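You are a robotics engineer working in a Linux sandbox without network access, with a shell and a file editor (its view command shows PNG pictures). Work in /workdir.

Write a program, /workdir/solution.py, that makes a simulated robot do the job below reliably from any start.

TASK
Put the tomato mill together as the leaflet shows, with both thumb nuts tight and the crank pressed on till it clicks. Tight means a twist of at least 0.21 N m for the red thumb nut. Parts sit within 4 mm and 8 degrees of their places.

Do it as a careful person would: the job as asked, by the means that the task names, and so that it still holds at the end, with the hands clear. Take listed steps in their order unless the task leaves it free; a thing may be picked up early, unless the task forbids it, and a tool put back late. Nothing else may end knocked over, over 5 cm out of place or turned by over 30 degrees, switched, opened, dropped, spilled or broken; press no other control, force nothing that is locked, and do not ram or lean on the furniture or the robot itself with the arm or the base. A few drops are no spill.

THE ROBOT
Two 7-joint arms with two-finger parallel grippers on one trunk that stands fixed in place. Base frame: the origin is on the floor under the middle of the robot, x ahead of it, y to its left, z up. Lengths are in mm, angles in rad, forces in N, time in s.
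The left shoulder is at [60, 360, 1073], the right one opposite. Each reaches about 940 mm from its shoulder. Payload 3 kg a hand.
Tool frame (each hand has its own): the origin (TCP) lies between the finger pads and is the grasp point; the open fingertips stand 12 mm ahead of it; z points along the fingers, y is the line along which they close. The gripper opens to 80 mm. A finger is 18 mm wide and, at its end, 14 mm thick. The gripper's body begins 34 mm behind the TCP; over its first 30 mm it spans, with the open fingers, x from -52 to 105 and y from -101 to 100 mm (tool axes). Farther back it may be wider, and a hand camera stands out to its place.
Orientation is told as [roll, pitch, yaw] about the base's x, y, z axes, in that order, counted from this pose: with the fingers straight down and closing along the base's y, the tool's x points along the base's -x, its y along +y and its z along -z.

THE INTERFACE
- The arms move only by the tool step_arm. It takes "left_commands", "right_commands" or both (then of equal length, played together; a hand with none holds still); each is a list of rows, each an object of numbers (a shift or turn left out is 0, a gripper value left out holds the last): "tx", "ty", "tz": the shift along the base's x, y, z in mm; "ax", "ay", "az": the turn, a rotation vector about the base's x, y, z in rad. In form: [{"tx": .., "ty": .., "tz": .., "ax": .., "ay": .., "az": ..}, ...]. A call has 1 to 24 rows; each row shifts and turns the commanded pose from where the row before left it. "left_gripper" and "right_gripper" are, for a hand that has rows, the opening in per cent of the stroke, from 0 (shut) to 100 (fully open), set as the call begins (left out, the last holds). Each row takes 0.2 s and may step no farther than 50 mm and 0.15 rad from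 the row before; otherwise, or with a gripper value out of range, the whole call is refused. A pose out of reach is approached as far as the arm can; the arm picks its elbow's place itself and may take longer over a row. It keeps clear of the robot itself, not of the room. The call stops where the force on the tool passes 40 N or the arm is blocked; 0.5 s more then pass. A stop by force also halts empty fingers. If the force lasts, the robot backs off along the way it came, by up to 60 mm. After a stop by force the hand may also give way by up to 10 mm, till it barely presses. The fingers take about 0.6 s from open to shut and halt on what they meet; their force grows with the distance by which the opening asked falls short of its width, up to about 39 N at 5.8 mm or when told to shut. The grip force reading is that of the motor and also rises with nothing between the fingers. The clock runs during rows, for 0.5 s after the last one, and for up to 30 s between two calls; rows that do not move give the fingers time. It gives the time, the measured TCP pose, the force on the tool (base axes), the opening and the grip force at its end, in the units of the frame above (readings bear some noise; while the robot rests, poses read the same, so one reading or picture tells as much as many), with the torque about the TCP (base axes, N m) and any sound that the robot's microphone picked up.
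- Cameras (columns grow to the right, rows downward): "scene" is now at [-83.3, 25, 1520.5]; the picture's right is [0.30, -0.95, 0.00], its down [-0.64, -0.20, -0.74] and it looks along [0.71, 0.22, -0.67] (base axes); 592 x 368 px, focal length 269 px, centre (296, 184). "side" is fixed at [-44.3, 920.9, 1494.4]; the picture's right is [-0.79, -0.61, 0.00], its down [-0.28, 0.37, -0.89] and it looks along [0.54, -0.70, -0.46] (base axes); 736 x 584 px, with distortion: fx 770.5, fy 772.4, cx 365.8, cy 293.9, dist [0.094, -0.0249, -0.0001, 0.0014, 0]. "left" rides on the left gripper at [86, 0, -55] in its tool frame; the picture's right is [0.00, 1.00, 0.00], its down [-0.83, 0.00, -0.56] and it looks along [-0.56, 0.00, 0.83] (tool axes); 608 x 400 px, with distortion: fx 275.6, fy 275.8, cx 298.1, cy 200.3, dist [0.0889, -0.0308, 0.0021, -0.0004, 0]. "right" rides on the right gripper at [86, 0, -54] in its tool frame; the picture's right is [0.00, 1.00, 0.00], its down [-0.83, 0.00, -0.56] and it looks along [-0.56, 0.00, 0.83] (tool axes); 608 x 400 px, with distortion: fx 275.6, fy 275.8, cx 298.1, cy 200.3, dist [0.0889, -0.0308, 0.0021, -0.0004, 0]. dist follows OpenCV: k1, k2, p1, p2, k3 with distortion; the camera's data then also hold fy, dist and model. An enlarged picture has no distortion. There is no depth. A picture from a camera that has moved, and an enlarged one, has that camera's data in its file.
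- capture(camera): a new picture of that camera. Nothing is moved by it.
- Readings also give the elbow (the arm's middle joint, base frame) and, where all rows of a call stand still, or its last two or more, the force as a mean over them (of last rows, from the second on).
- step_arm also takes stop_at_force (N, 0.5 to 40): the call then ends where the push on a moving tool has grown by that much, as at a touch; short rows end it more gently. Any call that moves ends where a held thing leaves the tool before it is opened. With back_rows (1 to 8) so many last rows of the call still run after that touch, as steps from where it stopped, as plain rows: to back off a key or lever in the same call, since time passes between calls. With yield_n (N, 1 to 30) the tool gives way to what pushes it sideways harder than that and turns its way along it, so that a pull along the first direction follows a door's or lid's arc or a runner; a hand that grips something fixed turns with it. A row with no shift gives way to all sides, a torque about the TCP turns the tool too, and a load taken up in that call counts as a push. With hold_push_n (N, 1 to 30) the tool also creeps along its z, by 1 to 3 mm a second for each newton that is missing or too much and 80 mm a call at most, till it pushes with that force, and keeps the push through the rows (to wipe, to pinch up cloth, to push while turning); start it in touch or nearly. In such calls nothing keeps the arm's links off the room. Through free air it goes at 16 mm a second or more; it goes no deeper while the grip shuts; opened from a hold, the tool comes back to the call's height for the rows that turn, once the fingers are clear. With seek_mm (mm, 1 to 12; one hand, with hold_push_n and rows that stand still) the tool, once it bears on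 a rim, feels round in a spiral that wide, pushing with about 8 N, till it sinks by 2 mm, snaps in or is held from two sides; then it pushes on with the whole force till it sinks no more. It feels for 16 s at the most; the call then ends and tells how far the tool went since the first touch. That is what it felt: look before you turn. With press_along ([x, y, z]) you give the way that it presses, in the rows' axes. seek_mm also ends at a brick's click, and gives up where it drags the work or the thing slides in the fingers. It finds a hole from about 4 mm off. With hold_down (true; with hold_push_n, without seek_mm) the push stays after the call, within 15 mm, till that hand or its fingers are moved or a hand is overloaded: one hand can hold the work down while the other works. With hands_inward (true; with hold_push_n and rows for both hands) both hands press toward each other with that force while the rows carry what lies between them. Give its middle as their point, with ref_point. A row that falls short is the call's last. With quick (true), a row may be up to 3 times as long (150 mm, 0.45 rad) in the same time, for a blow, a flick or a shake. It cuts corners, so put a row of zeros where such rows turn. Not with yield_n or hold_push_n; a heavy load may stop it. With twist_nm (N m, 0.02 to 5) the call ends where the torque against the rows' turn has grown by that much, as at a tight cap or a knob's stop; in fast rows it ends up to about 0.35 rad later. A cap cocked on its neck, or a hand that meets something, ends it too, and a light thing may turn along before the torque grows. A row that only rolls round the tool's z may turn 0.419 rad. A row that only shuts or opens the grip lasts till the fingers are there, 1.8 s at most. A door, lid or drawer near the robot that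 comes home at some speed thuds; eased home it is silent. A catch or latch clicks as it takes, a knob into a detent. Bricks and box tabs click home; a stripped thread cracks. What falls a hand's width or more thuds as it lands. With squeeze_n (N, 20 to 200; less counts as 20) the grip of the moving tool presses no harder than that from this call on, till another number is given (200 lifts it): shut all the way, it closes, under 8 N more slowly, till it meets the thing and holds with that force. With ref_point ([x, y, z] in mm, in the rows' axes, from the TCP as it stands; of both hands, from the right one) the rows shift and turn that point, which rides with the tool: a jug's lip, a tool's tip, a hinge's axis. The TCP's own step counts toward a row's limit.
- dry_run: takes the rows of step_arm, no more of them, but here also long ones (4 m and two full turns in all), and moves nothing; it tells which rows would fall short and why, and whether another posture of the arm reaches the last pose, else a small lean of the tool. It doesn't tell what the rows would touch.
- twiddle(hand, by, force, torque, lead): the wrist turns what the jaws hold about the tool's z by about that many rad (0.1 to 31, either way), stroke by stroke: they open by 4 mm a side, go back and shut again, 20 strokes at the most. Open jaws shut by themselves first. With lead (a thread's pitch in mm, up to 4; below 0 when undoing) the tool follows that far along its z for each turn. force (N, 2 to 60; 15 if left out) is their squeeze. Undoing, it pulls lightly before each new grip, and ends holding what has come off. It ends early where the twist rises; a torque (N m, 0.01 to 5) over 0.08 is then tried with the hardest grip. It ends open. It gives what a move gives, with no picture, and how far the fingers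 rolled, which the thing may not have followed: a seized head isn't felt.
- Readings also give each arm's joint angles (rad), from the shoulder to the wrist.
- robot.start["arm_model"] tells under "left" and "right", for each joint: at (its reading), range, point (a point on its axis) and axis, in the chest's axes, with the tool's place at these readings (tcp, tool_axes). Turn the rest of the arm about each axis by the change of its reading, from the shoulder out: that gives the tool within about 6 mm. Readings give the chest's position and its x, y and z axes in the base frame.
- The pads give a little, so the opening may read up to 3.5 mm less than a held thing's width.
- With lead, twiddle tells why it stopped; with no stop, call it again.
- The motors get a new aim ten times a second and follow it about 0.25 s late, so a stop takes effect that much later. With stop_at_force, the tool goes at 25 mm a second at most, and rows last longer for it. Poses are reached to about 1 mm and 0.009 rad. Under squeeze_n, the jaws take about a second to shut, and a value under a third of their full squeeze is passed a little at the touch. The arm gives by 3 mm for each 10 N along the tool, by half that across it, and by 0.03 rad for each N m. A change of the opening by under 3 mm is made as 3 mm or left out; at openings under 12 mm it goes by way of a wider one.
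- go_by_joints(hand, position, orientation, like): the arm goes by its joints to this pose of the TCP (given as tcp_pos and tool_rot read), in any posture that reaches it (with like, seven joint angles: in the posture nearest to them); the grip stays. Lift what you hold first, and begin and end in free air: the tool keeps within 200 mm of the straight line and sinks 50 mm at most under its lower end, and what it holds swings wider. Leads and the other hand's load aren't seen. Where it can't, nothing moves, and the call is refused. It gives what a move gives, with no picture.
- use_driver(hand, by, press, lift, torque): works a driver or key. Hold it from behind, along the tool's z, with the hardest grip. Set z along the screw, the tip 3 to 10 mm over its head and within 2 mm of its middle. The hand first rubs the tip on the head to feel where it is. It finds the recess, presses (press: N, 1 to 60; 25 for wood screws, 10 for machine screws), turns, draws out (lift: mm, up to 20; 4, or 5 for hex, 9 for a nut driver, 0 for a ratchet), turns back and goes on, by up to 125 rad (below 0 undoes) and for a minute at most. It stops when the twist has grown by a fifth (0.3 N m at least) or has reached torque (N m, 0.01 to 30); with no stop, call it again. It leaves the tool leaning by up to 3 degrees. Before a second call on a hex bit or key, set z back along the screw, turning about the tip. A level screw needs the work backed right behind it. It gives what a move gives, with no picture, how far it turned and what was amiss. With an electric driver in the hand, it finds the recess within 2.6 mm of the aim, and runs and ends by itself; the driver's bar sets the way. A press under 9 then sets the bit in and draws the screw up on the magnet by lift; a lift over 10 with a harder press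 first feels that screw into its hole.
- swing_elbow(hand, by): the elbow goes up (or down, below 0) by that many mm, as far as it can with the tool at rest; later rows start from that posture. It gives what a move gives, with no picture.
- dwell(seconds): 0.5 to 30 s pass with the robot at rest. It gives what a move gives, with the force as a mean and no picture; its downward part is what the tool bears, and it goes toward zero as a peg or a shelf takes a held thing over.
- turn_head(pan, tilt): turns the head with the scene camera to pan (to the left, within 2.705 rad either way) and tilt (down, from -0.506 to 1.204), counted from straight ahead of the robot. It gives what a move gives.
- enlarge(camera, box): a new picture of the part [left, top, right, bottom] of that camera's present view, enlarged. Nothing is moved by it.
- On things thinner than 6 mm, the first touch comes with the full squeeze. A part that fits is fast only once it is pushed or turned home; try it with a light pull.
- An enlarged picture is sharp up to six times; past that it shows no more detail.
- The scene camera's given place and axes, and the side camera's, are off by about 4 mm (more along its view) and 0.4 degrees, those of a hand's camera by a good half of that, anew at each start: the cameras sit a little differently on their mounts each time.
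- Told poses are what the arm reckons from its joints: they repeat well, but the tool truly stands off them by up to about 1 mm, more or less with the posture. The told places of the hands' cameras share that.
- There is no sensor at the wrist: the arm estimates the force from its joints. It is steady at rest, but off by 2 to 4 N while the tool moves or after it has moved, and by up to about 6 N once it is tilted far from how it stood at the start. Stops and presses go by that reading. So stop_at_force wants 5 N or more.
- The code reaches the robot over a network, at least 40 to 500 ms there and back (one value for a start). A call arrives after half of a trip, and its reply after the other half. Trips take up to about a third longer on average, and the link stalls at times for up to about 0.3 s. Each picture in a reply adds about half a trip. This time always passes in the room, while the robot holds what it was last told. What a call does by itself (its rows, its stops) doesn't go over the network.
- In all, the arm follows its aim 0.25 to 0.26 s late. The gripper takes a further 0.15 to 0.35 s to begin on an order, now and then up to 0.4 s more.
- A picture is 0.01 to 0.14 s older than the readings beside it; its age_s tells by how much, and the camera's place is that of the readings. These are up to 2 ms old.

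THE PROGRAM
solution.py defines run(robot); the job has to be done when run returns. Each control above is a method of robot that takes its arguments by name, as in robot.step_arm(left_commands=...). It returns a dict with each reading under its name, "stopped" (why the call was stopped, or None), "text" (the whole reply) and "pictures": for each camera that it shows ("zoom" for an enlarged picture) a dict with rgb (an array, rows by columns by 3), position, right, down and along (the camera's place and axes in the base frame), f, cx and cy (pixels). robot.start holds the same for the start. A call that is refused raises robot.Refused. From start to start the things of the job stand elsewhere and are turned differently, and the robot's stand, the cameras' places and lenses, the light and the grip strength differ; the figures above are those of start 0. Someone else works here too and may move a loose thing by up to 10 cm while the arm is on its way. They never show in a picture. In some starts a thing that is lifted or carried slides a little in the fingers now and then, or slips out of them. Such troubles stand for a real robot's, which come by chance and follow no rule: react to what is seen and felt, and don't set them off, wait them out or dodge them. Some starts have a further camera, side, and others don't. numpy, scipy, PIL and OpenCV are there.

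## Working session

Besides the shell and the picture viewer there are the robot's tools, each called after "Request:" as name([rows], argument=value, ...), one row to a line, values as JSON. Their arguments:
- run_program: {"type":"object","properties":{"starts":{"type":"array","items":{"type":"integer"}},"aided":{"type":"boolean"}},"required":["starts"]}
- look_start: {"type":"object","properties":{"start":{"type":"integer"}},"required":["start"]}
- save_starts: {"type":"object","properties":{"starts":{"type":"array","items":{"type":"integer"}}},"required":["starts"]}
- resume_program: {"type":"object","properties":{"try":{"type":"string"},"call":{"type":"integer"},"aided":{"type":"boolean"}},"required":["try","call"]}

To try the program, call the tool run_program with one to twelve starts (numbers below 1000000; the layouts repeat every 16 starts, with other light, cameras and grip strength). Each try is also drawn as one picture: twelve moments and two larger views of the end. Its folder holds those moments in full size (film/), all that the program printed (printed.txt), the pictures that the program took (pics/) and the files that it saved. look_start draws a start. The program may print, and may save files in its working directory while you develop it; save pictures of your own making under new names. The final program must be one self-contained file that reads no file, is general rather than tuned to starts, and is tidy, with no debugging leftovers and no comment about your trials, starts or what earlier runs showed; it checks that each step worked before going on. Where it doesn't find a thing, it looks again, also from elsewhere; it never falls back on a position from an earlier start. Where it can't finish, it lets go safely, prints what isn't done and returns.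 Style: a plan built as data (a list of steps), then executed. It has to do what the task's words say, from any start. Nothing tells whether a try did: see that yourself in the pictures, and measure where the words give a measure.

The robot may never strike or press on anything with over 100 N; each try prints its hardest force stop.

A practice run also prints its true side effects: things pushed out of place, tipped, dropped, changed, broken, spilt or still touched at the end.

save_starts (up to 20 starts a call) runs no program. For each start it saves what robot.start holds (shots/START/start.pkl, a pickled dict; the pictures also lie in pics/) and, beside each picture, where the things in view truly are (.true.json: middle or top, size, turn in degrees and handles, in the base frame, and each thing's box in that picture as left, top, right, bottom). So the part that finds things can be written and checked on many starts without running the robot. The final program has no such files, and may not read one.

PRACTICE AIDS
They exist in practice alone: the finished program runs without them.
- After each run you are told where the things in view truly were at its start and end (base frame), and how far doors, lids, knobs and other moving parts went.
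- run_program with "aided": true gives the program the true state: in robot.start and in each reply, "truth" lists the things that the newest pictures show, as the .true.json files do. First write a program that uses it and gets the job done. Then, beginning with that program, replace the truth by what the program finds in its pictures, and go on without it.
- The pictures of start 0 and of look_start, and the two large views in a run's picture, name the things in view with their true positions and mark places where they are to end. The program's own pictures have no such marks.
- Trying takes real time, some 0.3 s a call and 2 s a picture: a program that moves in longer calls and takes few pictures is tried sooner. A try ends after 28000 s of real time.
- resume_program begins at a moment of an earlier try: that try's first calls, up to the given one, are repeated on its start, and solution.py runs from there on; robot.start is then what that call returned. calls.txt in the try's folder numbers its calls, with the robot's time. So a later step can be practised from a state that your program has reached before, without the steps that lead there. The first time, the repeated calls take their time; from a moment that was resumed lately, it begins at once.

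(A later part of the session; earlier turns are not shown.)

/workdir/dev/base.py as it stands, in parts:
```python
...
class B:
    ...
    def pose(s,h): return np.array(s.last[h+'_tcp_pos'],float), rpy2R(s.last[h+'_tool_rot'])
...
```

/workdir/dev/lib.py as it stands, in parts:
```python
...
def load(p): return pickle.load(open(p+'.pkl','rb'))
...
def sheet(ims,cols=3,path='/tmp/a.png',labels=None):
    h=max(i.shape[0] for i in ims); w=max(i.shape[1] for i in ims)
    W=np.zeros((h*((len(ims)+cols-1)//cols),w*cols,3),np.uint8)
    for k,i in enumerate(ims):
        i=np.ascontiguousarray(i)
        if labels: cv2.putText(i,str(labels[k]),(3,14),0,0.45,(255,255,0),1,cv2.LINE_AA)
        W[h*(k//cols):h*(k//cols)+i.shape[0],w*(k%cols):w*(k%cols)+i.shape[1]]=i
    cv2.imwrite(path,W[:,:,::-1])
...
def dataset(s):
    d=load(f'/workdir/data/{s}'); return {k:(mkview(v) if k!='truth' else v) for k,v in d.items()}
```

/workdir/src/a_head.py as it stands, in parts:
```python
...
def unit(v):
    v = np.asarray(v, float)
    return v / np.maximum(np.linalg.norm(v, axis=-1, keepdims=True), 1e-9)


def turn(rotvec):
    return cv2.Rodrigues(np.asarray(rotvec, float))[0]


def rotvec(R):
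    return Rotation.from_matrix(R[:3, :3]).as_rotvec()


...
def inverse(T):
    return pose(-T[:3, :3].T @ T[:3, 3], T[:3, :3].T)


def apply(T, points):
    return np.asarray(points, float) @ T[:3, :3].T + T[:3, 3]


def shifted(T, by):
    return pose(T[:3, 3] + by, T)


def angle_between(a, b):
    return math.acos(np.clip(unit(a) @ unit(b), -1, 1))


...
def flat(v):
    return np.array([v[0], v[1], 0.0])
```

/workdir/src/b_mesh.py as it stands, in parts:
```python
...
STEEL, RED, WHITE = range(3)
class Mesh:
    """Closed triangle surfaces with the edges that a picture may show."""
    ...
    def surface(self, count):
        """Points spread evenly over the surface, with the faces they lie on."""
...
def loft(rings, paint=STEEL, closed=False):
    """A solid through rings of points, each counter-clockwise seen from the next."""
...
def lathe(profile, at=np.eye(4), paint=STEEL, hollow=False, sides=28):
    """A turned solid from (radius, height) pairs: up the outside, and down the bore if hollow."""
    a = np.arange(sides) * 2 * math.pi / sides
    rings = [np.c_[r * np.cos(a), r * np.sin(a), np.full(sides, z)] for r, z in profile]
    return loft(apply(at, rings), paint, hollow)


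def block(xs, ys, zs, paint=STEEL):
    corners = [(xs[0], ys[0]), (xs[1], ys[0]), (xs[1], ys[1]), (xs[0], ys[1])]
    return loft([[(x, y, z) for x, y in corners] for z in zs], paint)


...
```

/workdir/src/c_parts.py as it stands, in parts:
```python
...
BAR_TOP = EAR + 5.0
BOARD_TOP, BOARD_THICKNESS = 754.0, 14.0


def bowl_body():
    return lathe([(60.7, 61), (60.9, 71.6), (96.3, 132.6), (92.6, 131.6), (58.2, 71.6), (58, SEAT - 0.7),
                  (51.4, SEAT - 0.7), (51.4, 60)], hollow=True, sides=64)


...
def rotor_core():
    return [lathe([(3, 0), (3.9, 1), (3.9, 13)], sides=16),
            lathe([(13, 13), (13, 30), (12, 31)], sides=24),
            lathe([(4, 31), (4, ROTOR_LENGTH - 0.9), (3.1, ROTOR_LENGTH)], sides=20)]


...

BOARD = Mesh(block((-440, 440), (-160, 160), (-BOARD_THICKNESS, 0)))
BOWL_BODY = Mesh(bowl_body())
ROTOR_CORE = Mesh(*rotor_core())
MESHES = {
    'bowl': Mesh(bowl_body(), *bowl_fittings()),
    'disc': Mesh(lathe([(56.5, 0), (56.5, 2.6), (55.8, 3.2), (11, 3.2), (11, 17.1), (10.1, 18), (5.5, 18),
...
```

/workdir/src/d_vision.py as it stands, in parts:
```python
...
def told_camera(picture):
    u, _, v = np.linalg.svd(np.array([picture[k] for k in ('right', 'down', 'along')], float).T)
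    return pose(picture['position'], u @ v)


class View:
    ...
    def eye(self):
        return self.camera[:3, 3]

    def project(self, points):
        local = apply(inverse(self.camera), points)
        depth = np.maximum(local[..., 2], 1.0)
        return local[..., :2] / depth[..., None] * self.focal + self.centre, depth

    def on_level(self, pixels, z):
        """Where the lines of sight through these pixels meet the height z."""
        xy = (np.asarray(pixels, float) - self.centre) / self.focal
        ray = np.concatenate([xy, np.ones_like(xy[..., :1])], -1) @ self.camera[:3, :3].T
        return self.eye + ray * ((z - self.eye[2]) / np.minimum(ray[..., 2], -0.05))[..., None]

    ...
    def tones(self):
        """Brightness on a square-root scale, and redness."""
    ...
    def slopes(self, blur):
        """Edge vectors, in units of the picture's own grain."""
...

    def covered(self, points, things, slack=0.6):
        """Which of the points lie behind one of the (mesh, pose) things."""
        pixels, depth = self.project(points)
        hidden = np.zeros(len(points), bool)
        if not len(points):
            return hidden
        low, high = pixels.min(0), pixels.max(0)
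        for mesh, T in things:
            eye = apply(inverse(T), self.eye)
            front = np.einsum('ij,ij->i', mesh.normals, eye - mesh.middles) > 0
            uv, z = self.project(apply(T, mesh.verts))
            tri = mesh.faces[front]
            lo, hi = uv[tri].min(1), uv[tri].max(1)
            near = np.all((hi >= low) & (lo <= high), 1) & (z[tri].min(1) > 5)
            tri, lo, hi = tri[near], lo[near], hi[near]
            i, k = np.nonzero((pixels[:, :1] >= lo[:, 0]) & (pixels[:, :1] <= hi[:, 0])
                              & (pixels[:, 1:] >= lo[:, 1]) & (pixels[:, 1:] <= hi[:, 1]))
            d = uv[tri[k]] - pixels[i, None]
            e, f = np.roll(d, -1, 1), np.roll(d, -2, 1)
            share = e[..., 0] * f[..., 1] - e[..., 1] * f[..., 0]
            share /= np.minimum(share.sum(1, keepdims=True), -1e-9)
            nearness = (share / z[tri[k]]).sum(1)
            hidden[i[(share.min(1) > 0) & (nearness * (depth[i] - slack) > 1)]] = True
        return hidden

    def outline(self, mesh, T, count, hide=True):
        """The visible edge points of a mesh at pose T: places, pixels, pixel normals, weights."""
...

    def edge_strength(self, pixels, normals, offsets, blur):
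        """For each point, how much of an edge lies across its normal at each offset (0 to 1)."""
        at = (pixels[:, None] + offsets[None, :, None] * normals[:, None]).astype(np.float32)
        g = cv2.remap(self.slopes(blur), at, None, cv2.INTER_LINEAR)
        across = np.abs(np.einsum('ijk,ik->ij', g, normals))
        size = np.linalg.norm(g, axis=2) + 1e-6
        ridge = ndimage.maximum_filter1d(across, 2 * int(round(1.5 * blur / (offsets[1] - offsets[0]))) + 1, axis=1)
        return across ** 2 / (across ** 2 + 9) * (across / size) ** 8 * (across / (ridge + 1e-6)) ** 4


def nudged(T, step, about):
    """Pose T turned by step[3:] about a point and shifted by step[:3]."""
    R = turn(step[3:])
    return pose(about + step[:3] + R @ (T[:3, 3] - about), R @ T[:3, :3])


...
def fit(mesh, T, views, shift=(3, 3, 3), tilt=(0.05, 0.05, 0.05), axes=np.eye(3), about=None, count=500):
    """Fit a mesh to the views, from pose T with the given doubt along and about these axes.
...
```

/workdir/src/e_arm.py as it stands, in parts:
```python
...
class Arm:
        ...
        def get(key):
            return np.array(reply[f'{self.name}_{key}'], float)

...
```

View /tmp/a.png

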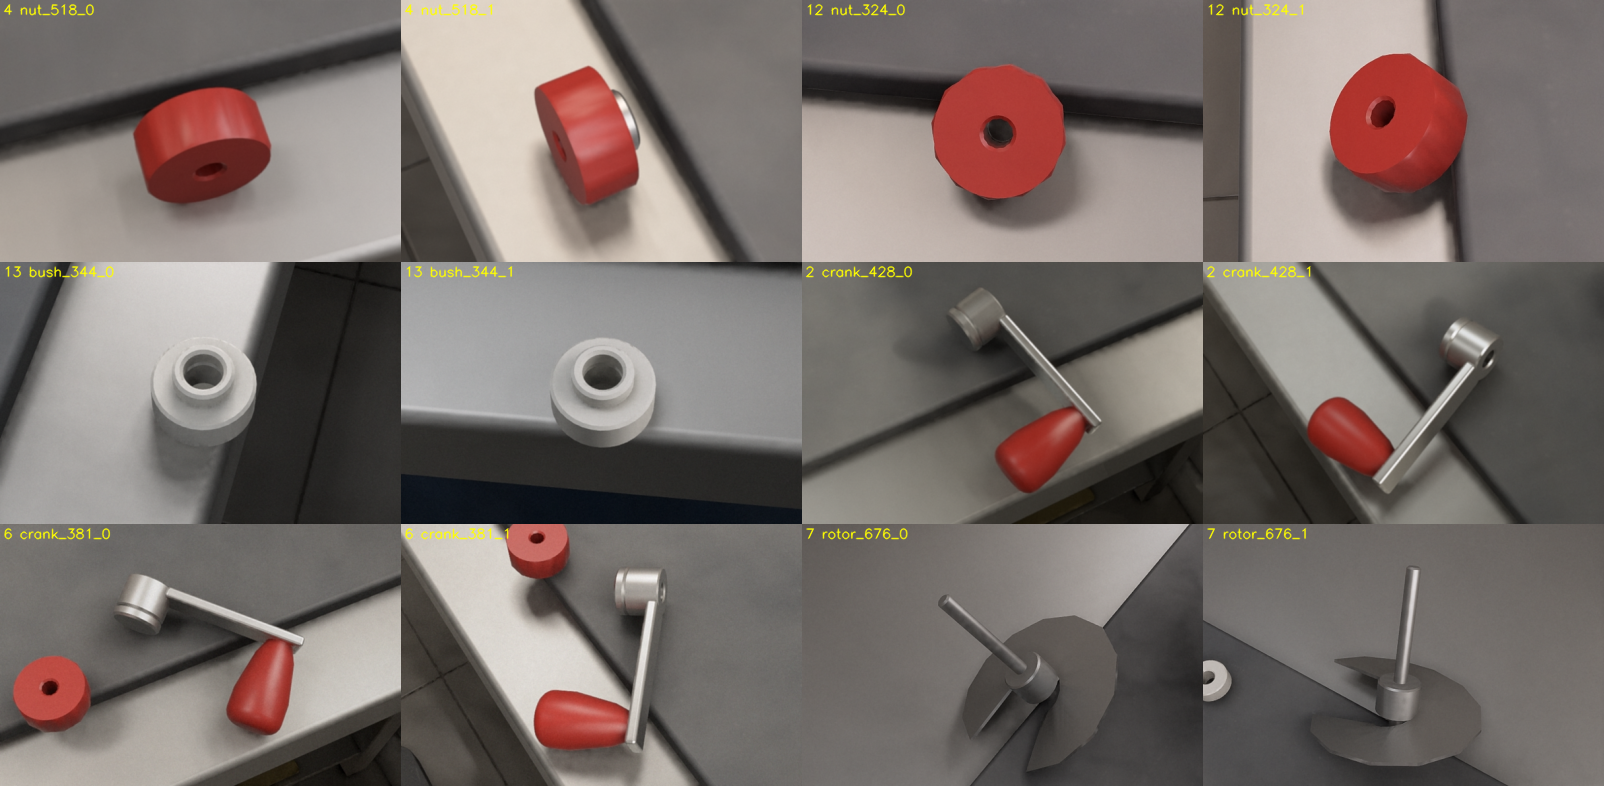

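View /tmp/b.png

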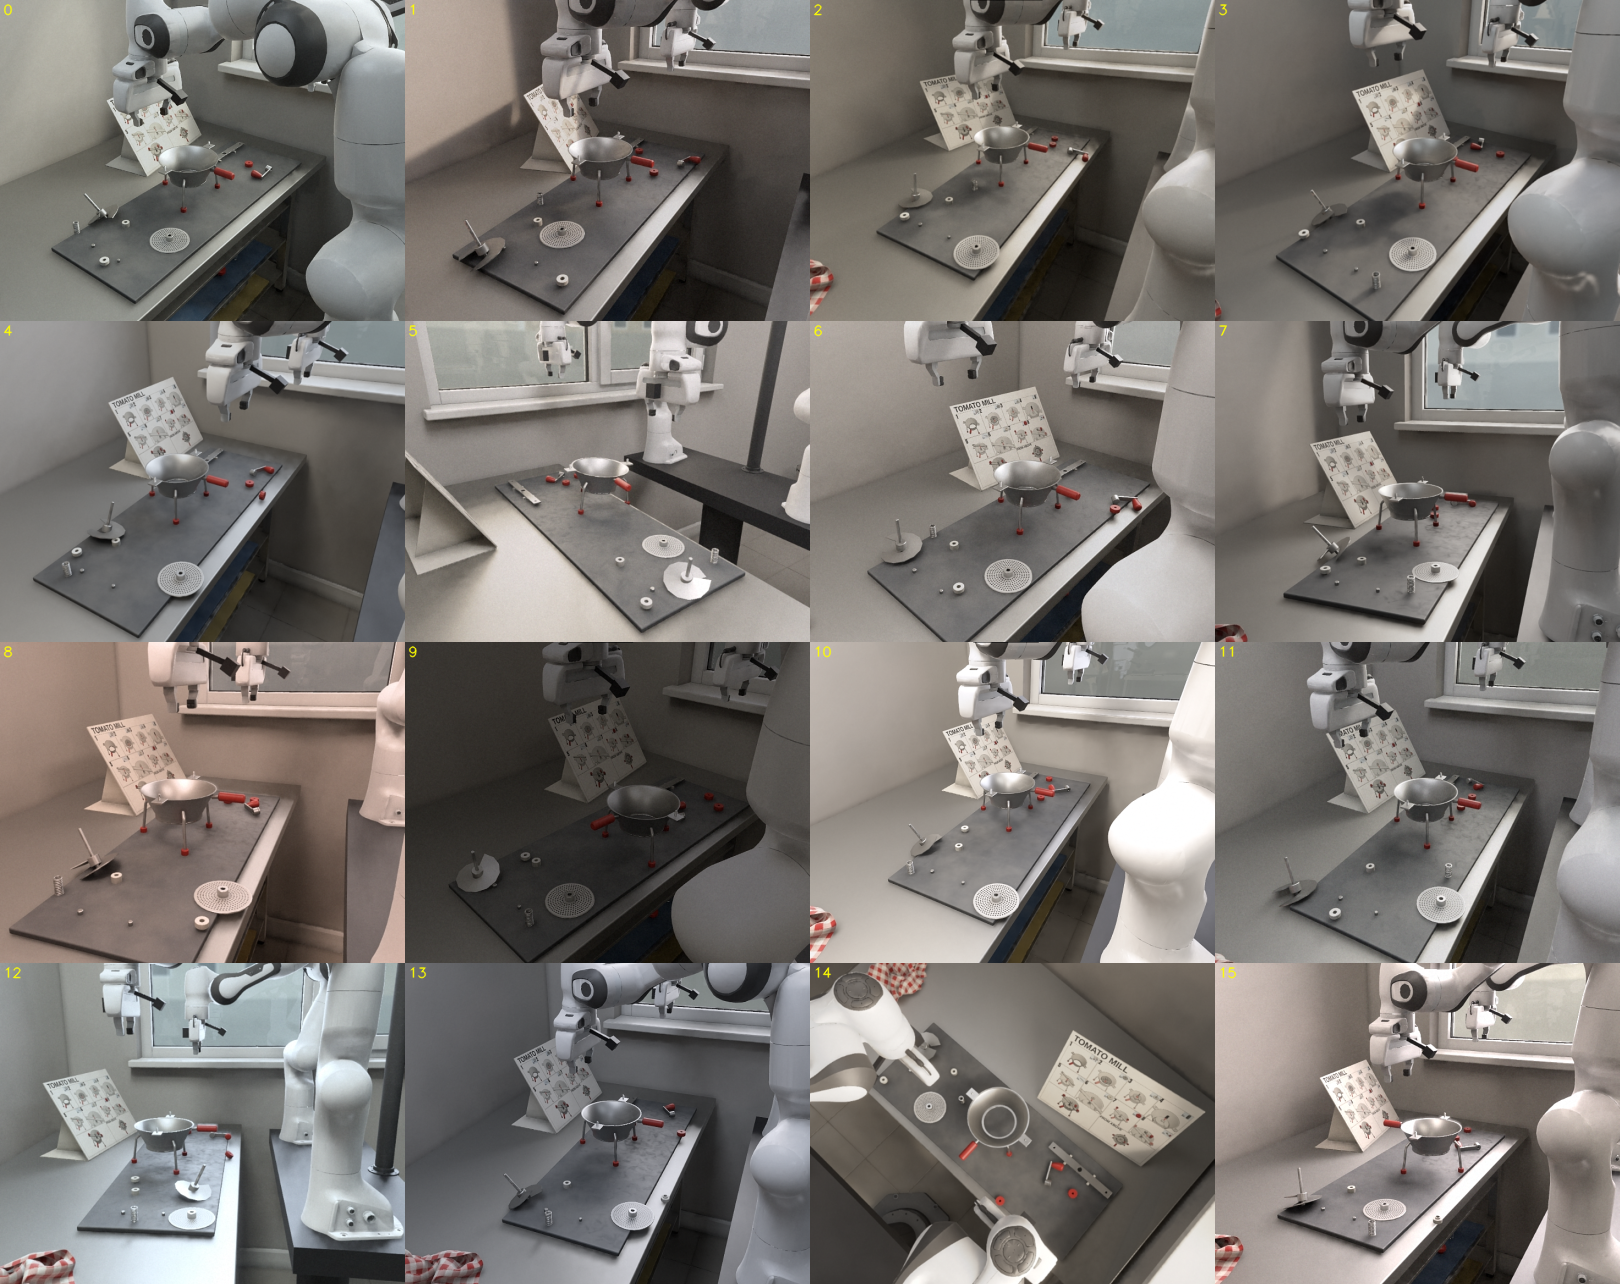

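```bash
cd /workdir/dev && python3 -c "
from lib import *
d=dataset(0); v=d['pano_right']
for p in [(1020,316),(962,130),(1055,436)]: print('wall',v.on_level(v.size-1-np.array(p,float),740))
for p in [(420,51),(785,9)]: print('leaf',v.on_level(v.size-1-np.array(p,float),740))
for p in [(600,442),(1050,441)]: print('table edge',v.on_level(v.size-1-np.array(p,float),740))
ims=[]
for s,box in [(4,(300,40,560,200)),(5,(0,90,260,250)),(12,(180,110,440,270))]:
    im=load(f'../shots/{s}/start')['pictures']['side']['rgb']; print(im.shape)
    ims.append(cv2.resize(im[box[1]:box[3],box[0]:box[2]],None,fx=2,fy=2,interpolation=cv2.INTER_CUBIC))
sheet(ims,3)
"
```

```text
wall [ 598.43 -573.28  740.  ]
wall [ 811.95 -579.09  740.  ]
wall [ 491.47 -568.48  740.  ]
leaf [931.83 -15.54 740.  ]
leaf [ 997.55 -425.31  740.  ]
table edge [ 488.27 -210.83  740.  ]
table edge [ 487.44 -563.25  740.  ]
(584, 736, 3)
(584, 736, 3)
(584, 736, 3)
```

View /tmp/a.png

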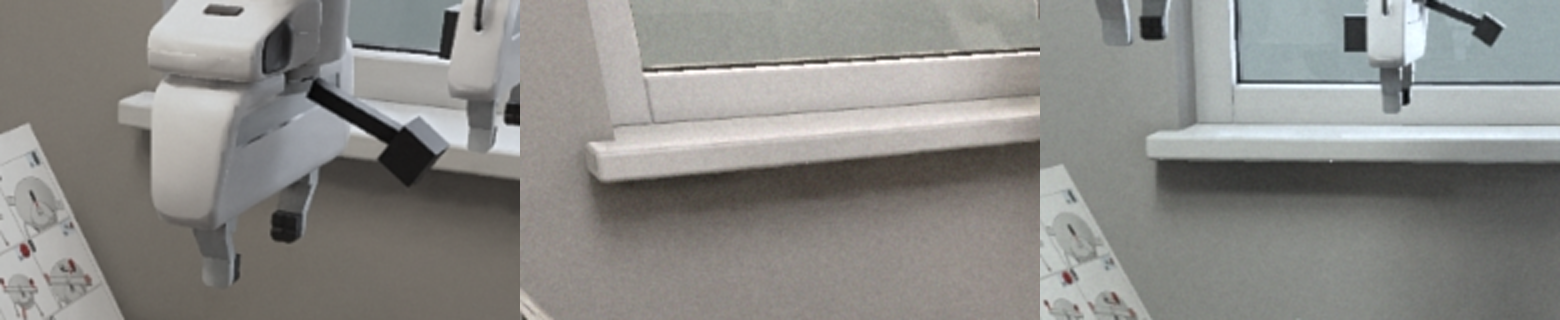

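```bash
cd /workdir/dev && python3 -c "
from lib import *
def ray(pic,uv):
    K=np.array([[pic['f'],0,pic['cx']],[0,pic.get('fy',pic['f']),pic['cy']],[0,0,1]])
    xy=cv2.undistortPoints(np.array([[uv]],float),K,np.array(pic.get('dist',[0]*5),float))[0,0]
    C=told_camera(pic); return C[:3,3],unit(C[:3,:3]@np.r_[xy,1])
def aty(pic,uv,y):
    o,r=ray(pic,uv); return o+r*(y-o[1])/r[1]
def atz(pic,uv,z):
    o,r=ray(pic,uv); return o+r*(z-o[2])/r[2]
for s,off,back,front,by in [(4,(300,40),(142,91),(119,99),30),(5,(0,90),(613-520,138),(602-520,148),5),(12,(180,110),(1172-1040,131),(1152-1040,136),30)]:
    pic=load(f'../shots/{s}/start')['pictures']['side']
    b=aty(pic,np.array(back)/2+off,by-575); print(s,b,atz(pic,np.array(front)/2+off,b[2]))
# top-down rectified survey of all starts
ims=[]
for s in range(16):
    d=dataset(s); xs,ys=np.meshgrid(np.arange(1100,250,-4.),np.arange(750,-750,-4.),indexing='ij')
    P=np.stack([xs,ys,np.full_like(xs,740)],-1); out=np.zeros(xs.shape+(3,),np.uint8)
    for h,m in(('left',ys>0),('right',ys<=0)):
        v=d['pano_'+h]; uv=v.project(P)[0].astype(np.float32); im=cv2.remap(cv2.GaussianBlur(v.rgb,(0,0),1),uv,None,1); out[m]=im[m]
    ims.append(out)
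sheet(ims,4,labels=list(range(16)))
"
```

```text
4 [ 959.82 -545.   1041.7 ] [ 962.5  -496.47 1041.7 ]
5 [ 979.21 -570.   1033.48] [ 997.3  -517.64 1033.48]
12 [ 771.41 -545.   1032.92] [ 779.74 -482.93 1032.92]
```

View /tmp/a.png

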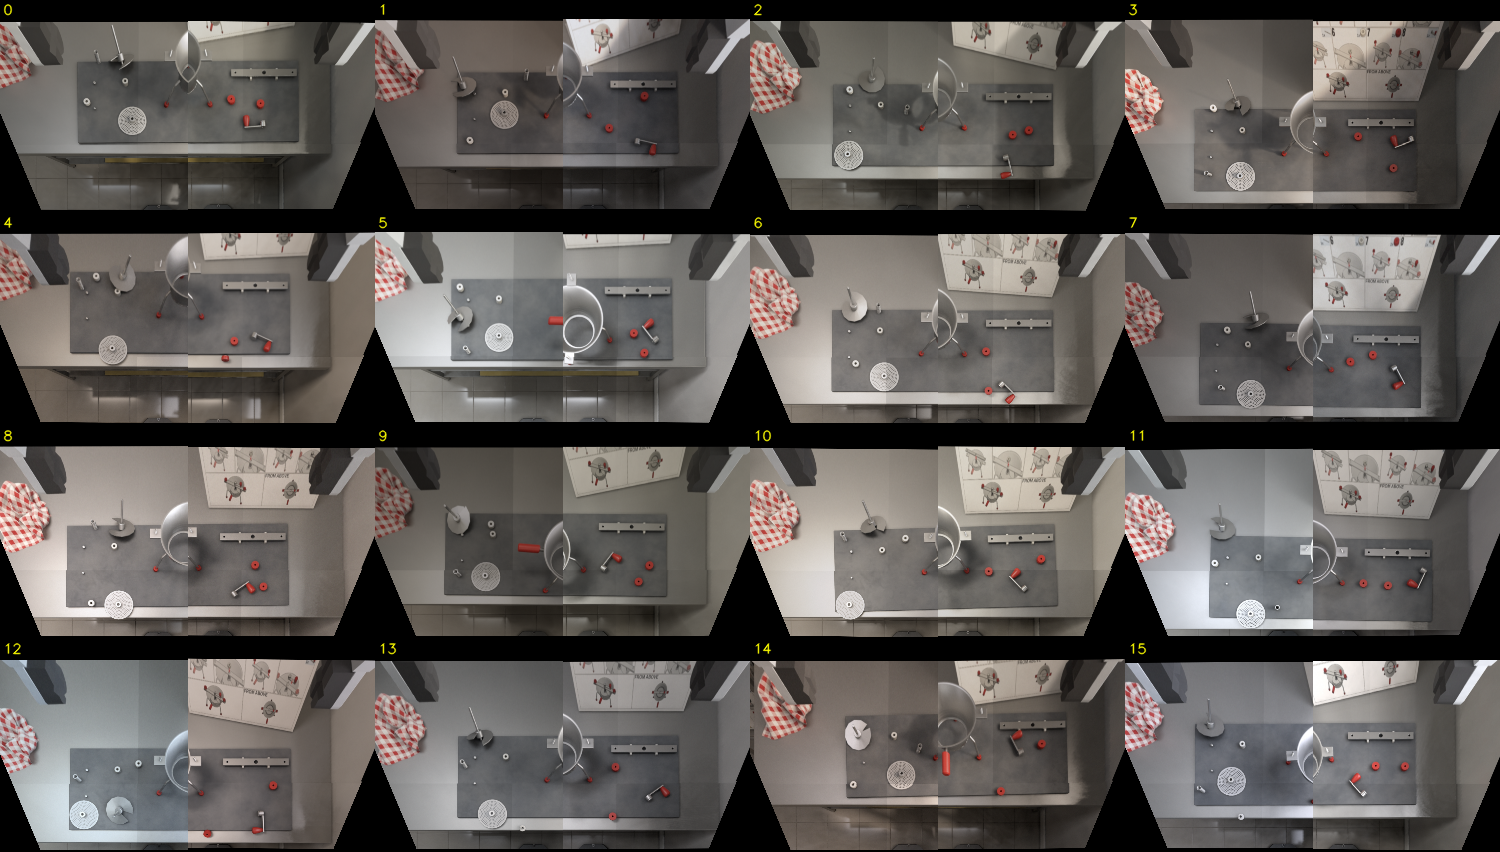

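```bash
cd /workdir
cd dev && cat > t6.py <<'EOF'
from lib import *
# rectified mean picture of the board in its own frame
acc=[]
for s in (0,7,8,10,12,3,11):
    d=dataset(s); t=[t for t in d['truth'] if 'bar' in t['name']][0]
    bw=[t for t in d['truth'] if 'bowl' in t['name']][0]
    yaw=math.radians(t['yaw']); R=turn(Z*yaw)
    T=pose(np.r_[t['centre'][:2],754]-R@np.array([300,100,0]),R)
    T,sc=fit(BOARD,T,[d['pano_left'],d['pano_right']],(4,4,0.1),(0.0005,0.0005,0.02),count=800)
    print(s,T[:3,3],np.degrees(rotvec(T)),sc,[t['centre'] for t in d['truth'] if 'board' in t['name']])
    if s in (7,12):
        ys,xs=np.meshgrid(np.arange(170,-170,-.5),np.arange(-450,450,.5),indexing='ij')
        P=apply(T,np.stack([xs,ys,0*xs],-1)); out=np.zeros(xs.shape+(3,),np.uint8)
        for h,m in(('left',xs<0),('right',xs>=0)):
            v=d['pano_'+h]; im=cv2.remap(v.rgb,v.project(P)[0].astype(np.float32),None,2); out[m]=im[m]
        acc.append(out[:460]); print(apply(inverse(T),d['pano_left'].eye),apply(inverse(T),d['pano_right'].eye))
sheet(acc,1)
EOF
python3 t6.py
```

```text
0 [684.9    2.17 753.85] [ -0.03   0.04 -89.66] 0.6599526762106783 [[686.0, -2.0, 754.0]]
7 [489.83  12.38 753.97] [ -0.03  -0.   -90.7 ] 0.4765533042664768 [[488.0, 11.0, 754.0]]
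[-196.16 -171.09  506.88] [ 225.38 -164.13  502.35]
8 [539.19  41.36 753.96] [  0.    -0.02 -89.67] 0.5561320767567429 [[539.0, 42.0, 754.0]]
10 [528.05 -28.99 753.78] [ -0.02   0.03 -88.42] 0.6416118111468809 [[527.0, -29.0, 754.0]]
12 [495.52  29.   753.83] [ -0.04   0.   -90.16] 0.7031908620888181 []
[-178.89 -180.58  511.33] [ 238.55 -174.15  508.88]
3 [496.68  29.81 753.88] [  0.     0.03 -90.05] 0.6965552037085 [[495.0, 30.0, 754.0]]
11 [488.28 -32.64 754.03] [ -0.03  -0.01 -90.96] 0.6210695435537192 [[486.0, -31.0, 754.0]]
```

View /tmp/a.png

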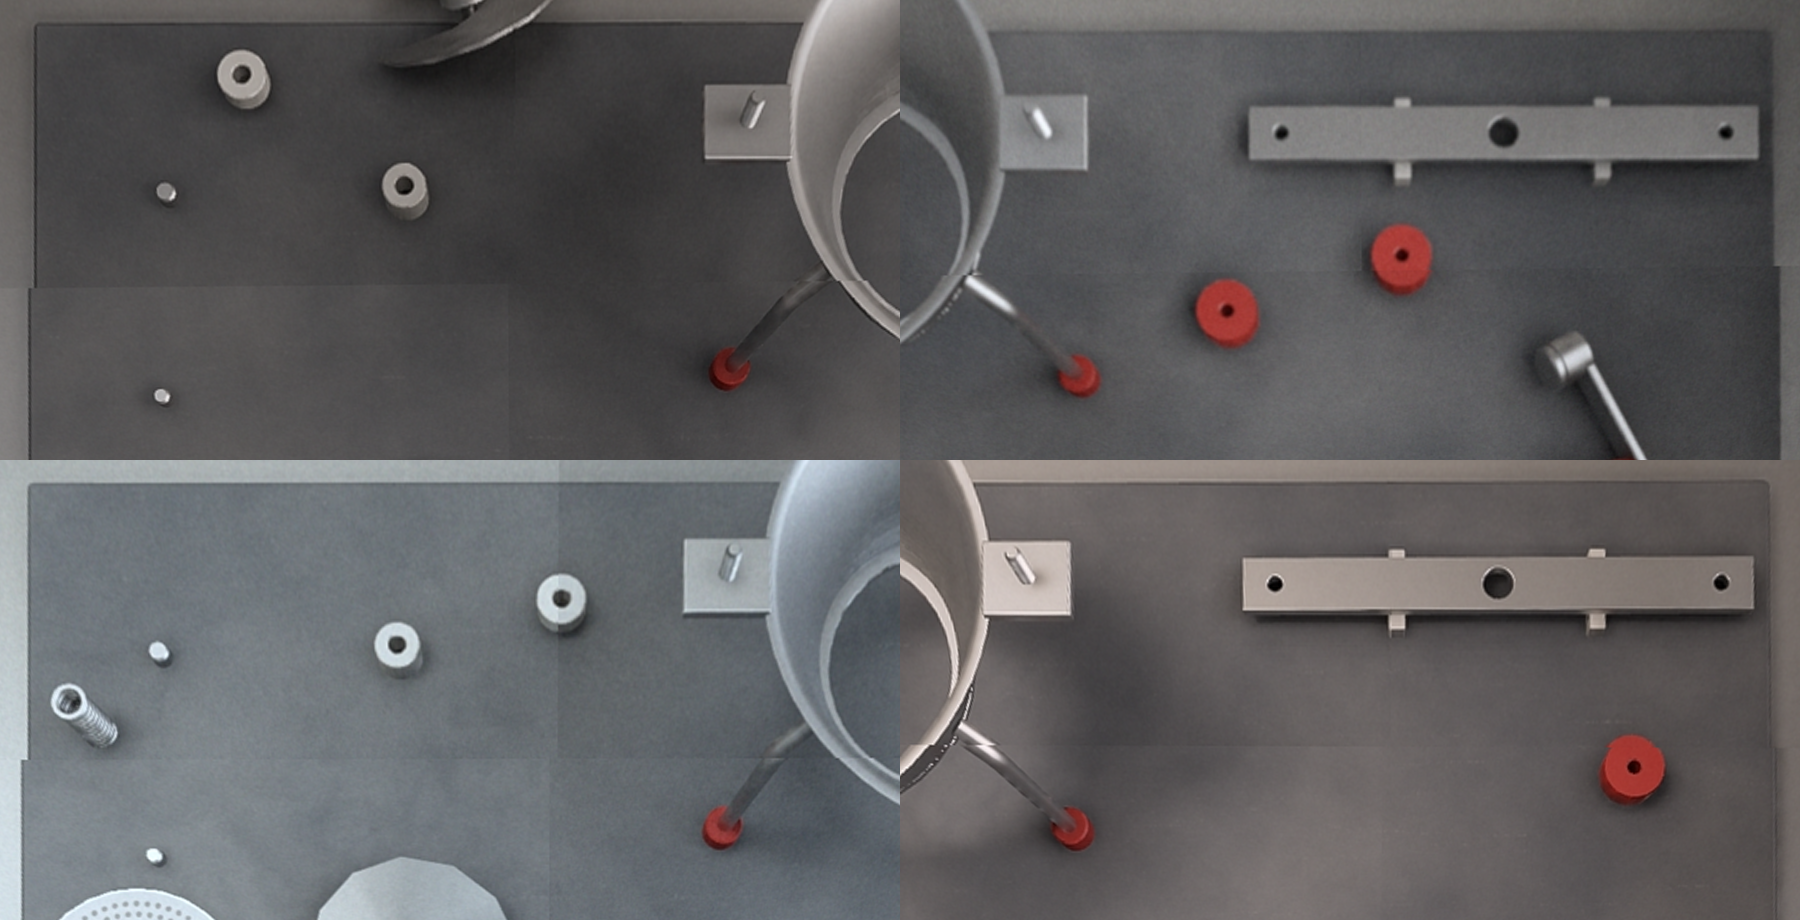

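```bash
cd /workdir && python3 - <<'EOF'
import re
s=open('src/c_parts.py').read()
s=s.replace("""BOARD = Mesh(block((-440, 440), (-160, 160), (-BOARD_THICKNESS, 0)))
BOWL_BODY = Mesh(bowl_body())
ROTOR_CORE = Mesh(*rotor_core())
MESHES = {
""","""def board_fixtures():
    pegs = [lathe([(4, 0), (4, 7)], pose((-365, y, 0)), sides=8) for y in (-30, 70)]
    rests = [block((x - 4, x + 4), (80, 120), (0, 8)) for x in (250, 350)]
    return [lathe([(11, 0), (11, 14), (4.5, 14), (4.5, 0)], pose(SOCKET), hollow=True, sides=16)] + pegs + rests


FIXTURES = Mesh(*board_fixtures())
MESHES = {
    'board': Mesh(block((-BOARD_X, BOARD_X), (-BOARD_Y, BOARD_Y), (-BOARD_THICKNESS, 0)), *board_fixtures()),
    'leaflet': Mesh(loft([[(-210, y, z), (210, y, z), (210, y + 2, z), (-210, y + 2, z)]
                          for y, z in ((0, 0), (134, 265))], WHITE)),
""")
s=s.replace("""BOARD_TOP, BOARD_THICKNESS = 754.0, 14.0
""","""BOARD_X, BOARD_Y, BOARD_THICKNESS, BOARD_TOP = 440.0, 160.0, 14.0, 754.0
SOCKET = (-245.0, 70.0, 0.0)
""")
s=s.rstrip('\n')+"""
ROUND_CORES = {'bowl': Mesh(bowl_body()), 'rotor': Mesh(*rotor_core())}


def spins(R, count):
    return [turn(Z * k * 2 * math.pi / count) @ R for k in range(count)]


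def leanings(degrees, pitch):
    \"\"\"Turns that tip z by each of these angles to all sides, about pitch degrees apart.\"\"\"
    tilts = np.radians(degrees)
    return [R for t in tilts for R in spins(turn(Y * t), max(1, round(360 * math.sin(t) / pitch)))]


WAYS_OF_LYING = {
    'board': spins(np.eye(3), 240),
    'leaflet': spins(np.eye(3), 90),
    'bowl': leanings((0, 5), 5),
    'disc': leanings((0, 8, 164), 12),
    'rotor': leanings((0, 8, 16, 24, 32, 40, 48, 62, 76, 120, 132), 8),
    'spring': leanings((0, 70, 90), 12),
    'bar': spins(np.eye(3), 120)[:60],
    'bush': leanings((0, 35, 62, 90, 145, 180), 24),
    'nut': leanings((0, 30, 60, 90, 150, 180), 24),
    'crank': [R for roll in (0, -1.5, 1.5) for R in spins(turn(X * roll), 48)],
}


"""
open('src/c_parts.py','w').write(s)

s=open('src/d_vision.py').read()
s=s.replace('''    def covered(self, points, things, slack=0.6):''','''    def reds(self):
        return ((self.tones()[1] - 0.1) / 0.1).clip(0, 1)

    def clues(self, slack):
        """A stack of maps: edges within slack pixels for eight directions, then red, with known things left out."""
        key = ('clues', slack, len(self.hidden_by))
        if key not in self.maps:
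            known = np.zeros(self.rgb.shape[:2], np.uint8)
            for mesh, T in self.hidden_by:
                pixels, depth = self.project(apply(T, mesh.verts))
                for corners in np.rint(pixels[mesh.faces[depth[mesh.faces].min(1) > 5]]).astype(np.int32):
                    cv2.fillConvexPoly(known, corners, 1)
            free = 1 - cv2.dilate(known, np.ones((5, 5), np.uint8))
            free[[0, -1]] = free[:, [0, -1]] = 0
            g = self.slopes(1.0 if slack < 5 else 2.0)
            power = (g * g).sum(2) + 1e-6
            disc = cv2.getStructuringElement(cv2.MORPH_ELLIPSE, (2 * slack + 1,) * 2)
            layers = []
            for a in np.arange(8) * math.pi / 8:
                share = np.square(g[..., 0] * math.cos(a) + g[..., 1] * math.sin(a)) / power
                near = cv2.dilate(free * power / (power + 16) * np.square(np.square(share)), disc)
                near = cv2.blur(near, (slack | 1,) * 2)
                layers.append(near - 0.8 * cv2.blur(near, (10 * slack + 11,) * 2))
            self.maps[key] = (np.stack(layers + [self.reds()]) * free).astype(np.float32)
        return self.maps[key]

    def covered(self, points, things, slack=0.6):''')
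s=s.replace('''    def edge_strength(self,''','''    def patches(self, mesh, T, count, others=()):
        """Points on the visible faces of a mesh at pose T, and which of them are red."""
        points, faces = mesh.surface(count)
        facing = np.einsum('ij,ij->i', mesh.normals[faces], unit(apply(inverse(T), self.eye) - points)) > 0.3
        points, red = apply(T, points[facing]), mesh.paint[faces[facing]] == RED
        seen = ~self.covered(points, [(mesh, T), *others])
        return points[seen], red[seen]

    def probes(self, mesh, T):
        """Where to read the clues for a mesh at pose T: points, the layer for each, and weights."""
        points, runs, contour = mesh.outline(apply(inverse(T), self.eye), 120)
        points, runs = apply(T, points), runs @ T[:3, :3].T
        seen = ~self.covered(points, [(mesh, T)])
        along = (self.project(points + 0.1 * runs)[0] - self.project(points)[0])[seen]
        layers = np.rint(np.arctan2(along[:, 0], -along[:, 1]) * 8 / math.pi).astype(int) % 8
        weights = np.where(contour, 1.0, 0.6)[seen]
        patches, red = self.patches(mesh, T, 40)
        colours = np.where(red, 0.4 / max(red.sum(), 1), -0.4 / max((~red).sum(), 4))
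        return (np.r_[points[seen], patches], np.r_[layers, np.full(len(red), 8)],
                np.r_[weights / weights.sum(), colours])

    def read(self, clues, points, layers, shifts):
        """The clues under these points, for each shift of them all."""
        lens = np.array([[self.focal, 0, self.centre[0] + 0.5], [0, self.focal, self.centre[1] + 0.5], [0, 0, 1]])
        to_pixels = self.camera[:3, :3] @ lens.T
        a, b = ((points - self.eye) @ to_pixels).T.astype('f4'), (shifts @ to_pixels).T.astype('f4')
        near = 1 / np.maximum(a[2] + b[2][:, None], 1)
        u, v = (((a[k] + b[k][:, None]) * near).clip(0, self.size[k] - 1).astype(np.int32) for k in (0, 1))
        return clues.take((layers * self.size[1] + v) * self.size[0] + u)

    def edge_strength(self,''')
s=s.replace('''def nudged(T, step, about):''','''def scan(mesh, turns, spots, views, slack):
    """Try a mesh resting on each spot in each turn; gives (score, pose) for the best tries, best first."""
    centre = spots.mean(0)
    stacks = [v.clues(max(1, round(slack * v.focal / np.linalg.norm(centre - v.eye)))) for v in views]
    found = []
    for R in turns:
        lift = -(mesh.verts @ R[2]).min()
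        T = pose(centre - flat(R @ mesh.middle) + lift * Z, R)
        probes = [v.probes(mesh, T) for v in views]
        shifts = spots - centre
        for stride, keep in ((7, max(50, len(spots) // 25)), (1, 12)):
            scores = sum(v.read(stack, points[::stride], layers[::stride], shifts) @ weights[::stride]
                         for v, stack, (points, layers, weights) in zip(views, stacks, probes)) / len(views)
            best = np.argsort(-scores)[:keep]
            shifts, scores = shifts[best], scores[best]
        found += [(float(score), shifted(T, shift)) for score, shift in zip(scores, shifts)]
    return sorted(found, key=lambda hit: -hit[0])


def distinct(hits, mesh, apart, count, angle=math.pi):
    """The best of the hits that lie apart from each other, in place or in lean."""
    kept = []
    for score, T in hits:
        if len(kept) < count and all(np.linalg.norm(apply(T, mesh.middle) - apply(K, mesh.middle)) > apart
                                     or angle_between(T[:3, 2], K[:3, 2]) > angle for _, K in kept):
            kept.append((score, T))
    return kept


def grid(centre, half, pitch, heights=(0,)):
    xs, ys = (np.arange(-h, h + 0.1, pitch) for h in np.broadcast_to(half, 2))
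    return centre + np.stack(np.meshgrid(xs, ys, heights), -1).reshape(-1, 3)


def nudged(T, step, about):''')
open('src/d_vision.py','w').write(s)
EOF
cat >> dev/lib.py <<'EOF'
def tname(t): return t['name'].split()[-1]
EOF
cd dev && cat > t7.py <<'EOF'
from lib import *
for s in map(int,sys.argv[1:]):
    d=dataset(s); V=[d['pano_left'],d['pano_right']]; t0=time.time()
    hit=scan(MESHES['board'],WAYS_OF_LYING['board'],grid(np.array([600,0,740.]),(300,250),10),V,8)[0]
    B,sc=fit(MESHES['board'],hit[1],V,(6,6,.5),(.001,.001,.02),count=800)
    print(s,'board',round(hit[0],2),round(sc,2),B[:3,3],np.degrees(rotvec(B))[2].round(1),round(time.time()-t0,1))
    for v in V: v.hidden_by.append((FIXTURES,B))
    for kind in('bowl','bar','disc','crank','nut','rotor','spring','bush'):
        t0=time.time(); m=ROUND_CORES.get(kind,MESHES[kind]); hits=[]
        for x in(-400,-200,0,200,400):
            for y in(-100,100):
                c=apply(B,(x,y,0)); v=V[0] if x<=0 else V[1]
                hits+=scan(m,WAYS_OF_LYING[kind],grid(c+(Z*61 if kind=='bowl' else 0),(115,100),3),[v],2.2)[:200]
        hits=distinct(sorted(hits,key=lambda h:-h[0]),m,25,4)
        tr=[np.array(t['centre']) for t in d['truth'] if tname(t)==kind]
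        print('  ',kind.ljust(6),round(time.time()-t0,1),' '.join(f"{sc:.2f}({min(np.linalg.norm((apply(T,MESHES[kind].middle if kind!='bowl' else (0,0,0))-c)[:2]) for c in tr):.0f})" for sc,T in hits))
EOF
export OMP_NUM_THREADS=1 OPENBLAS_NUM_THREADS=1; python3 t7.py 0 & python3 t7.py 9; wait
```

```text
0 board 0.41 0.58 [687.67   1.72 751.61] -89.6 1.5
   bowl   0.6 0.39(29) 0.15(176) 0.15(117) 0.15(253)
   bar    1.2 0.53(11) 0.45(40) 0.44(54) 0.33(528)
   disc   0.3 0.47(292) 0.44(2) 0.36(268) 0.30(276)
   crank  3.4 0.86(4) 0.76(36) 0.64(51) 0.61(40)
   nut    0.9 1.03(2) 1.02(2) 0.71(127) 0.68(115)
   rotor  5.3 0.62(224) 0.54(5) 0.48(428) 0.46(628)
   spring 1.0 0.58(2) 0.50(550) 0.48(761) 0.45(672)
   bush   0.9 0.67(4) 0.53(697) 0.48(173) 0.44(703)
9 board 0.4 0.68 [581.18  28.23 753.12] -90.6 1.4
   bowl   0.5 0.47(28) 0.16(242) 0.16(323) 0.16(301)
   bar    1.3 0.53(10) 0.45(279) 0.44(276) 0.44(662)
   disc   0.3 0.45(3) 0.42(314) 0.39(231) 0.24(280)
   crank  3.4 0.84(5) 0.64(169) 0.62(109) 0.61(114)
   nut    0.9 1.06(4) 1.05(6) 0.77(125) 0.71(480)
   rotor  5.4 0.56(137) 0.48(3) 0.44(613) 0.43(544)
   spring 1.1 0.58(4) 0.55(447) 0.51(451) 0.49(517)
   bush   1.0 0.67(4) 0.54(221) 0.47(479) 0.47(556)
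```

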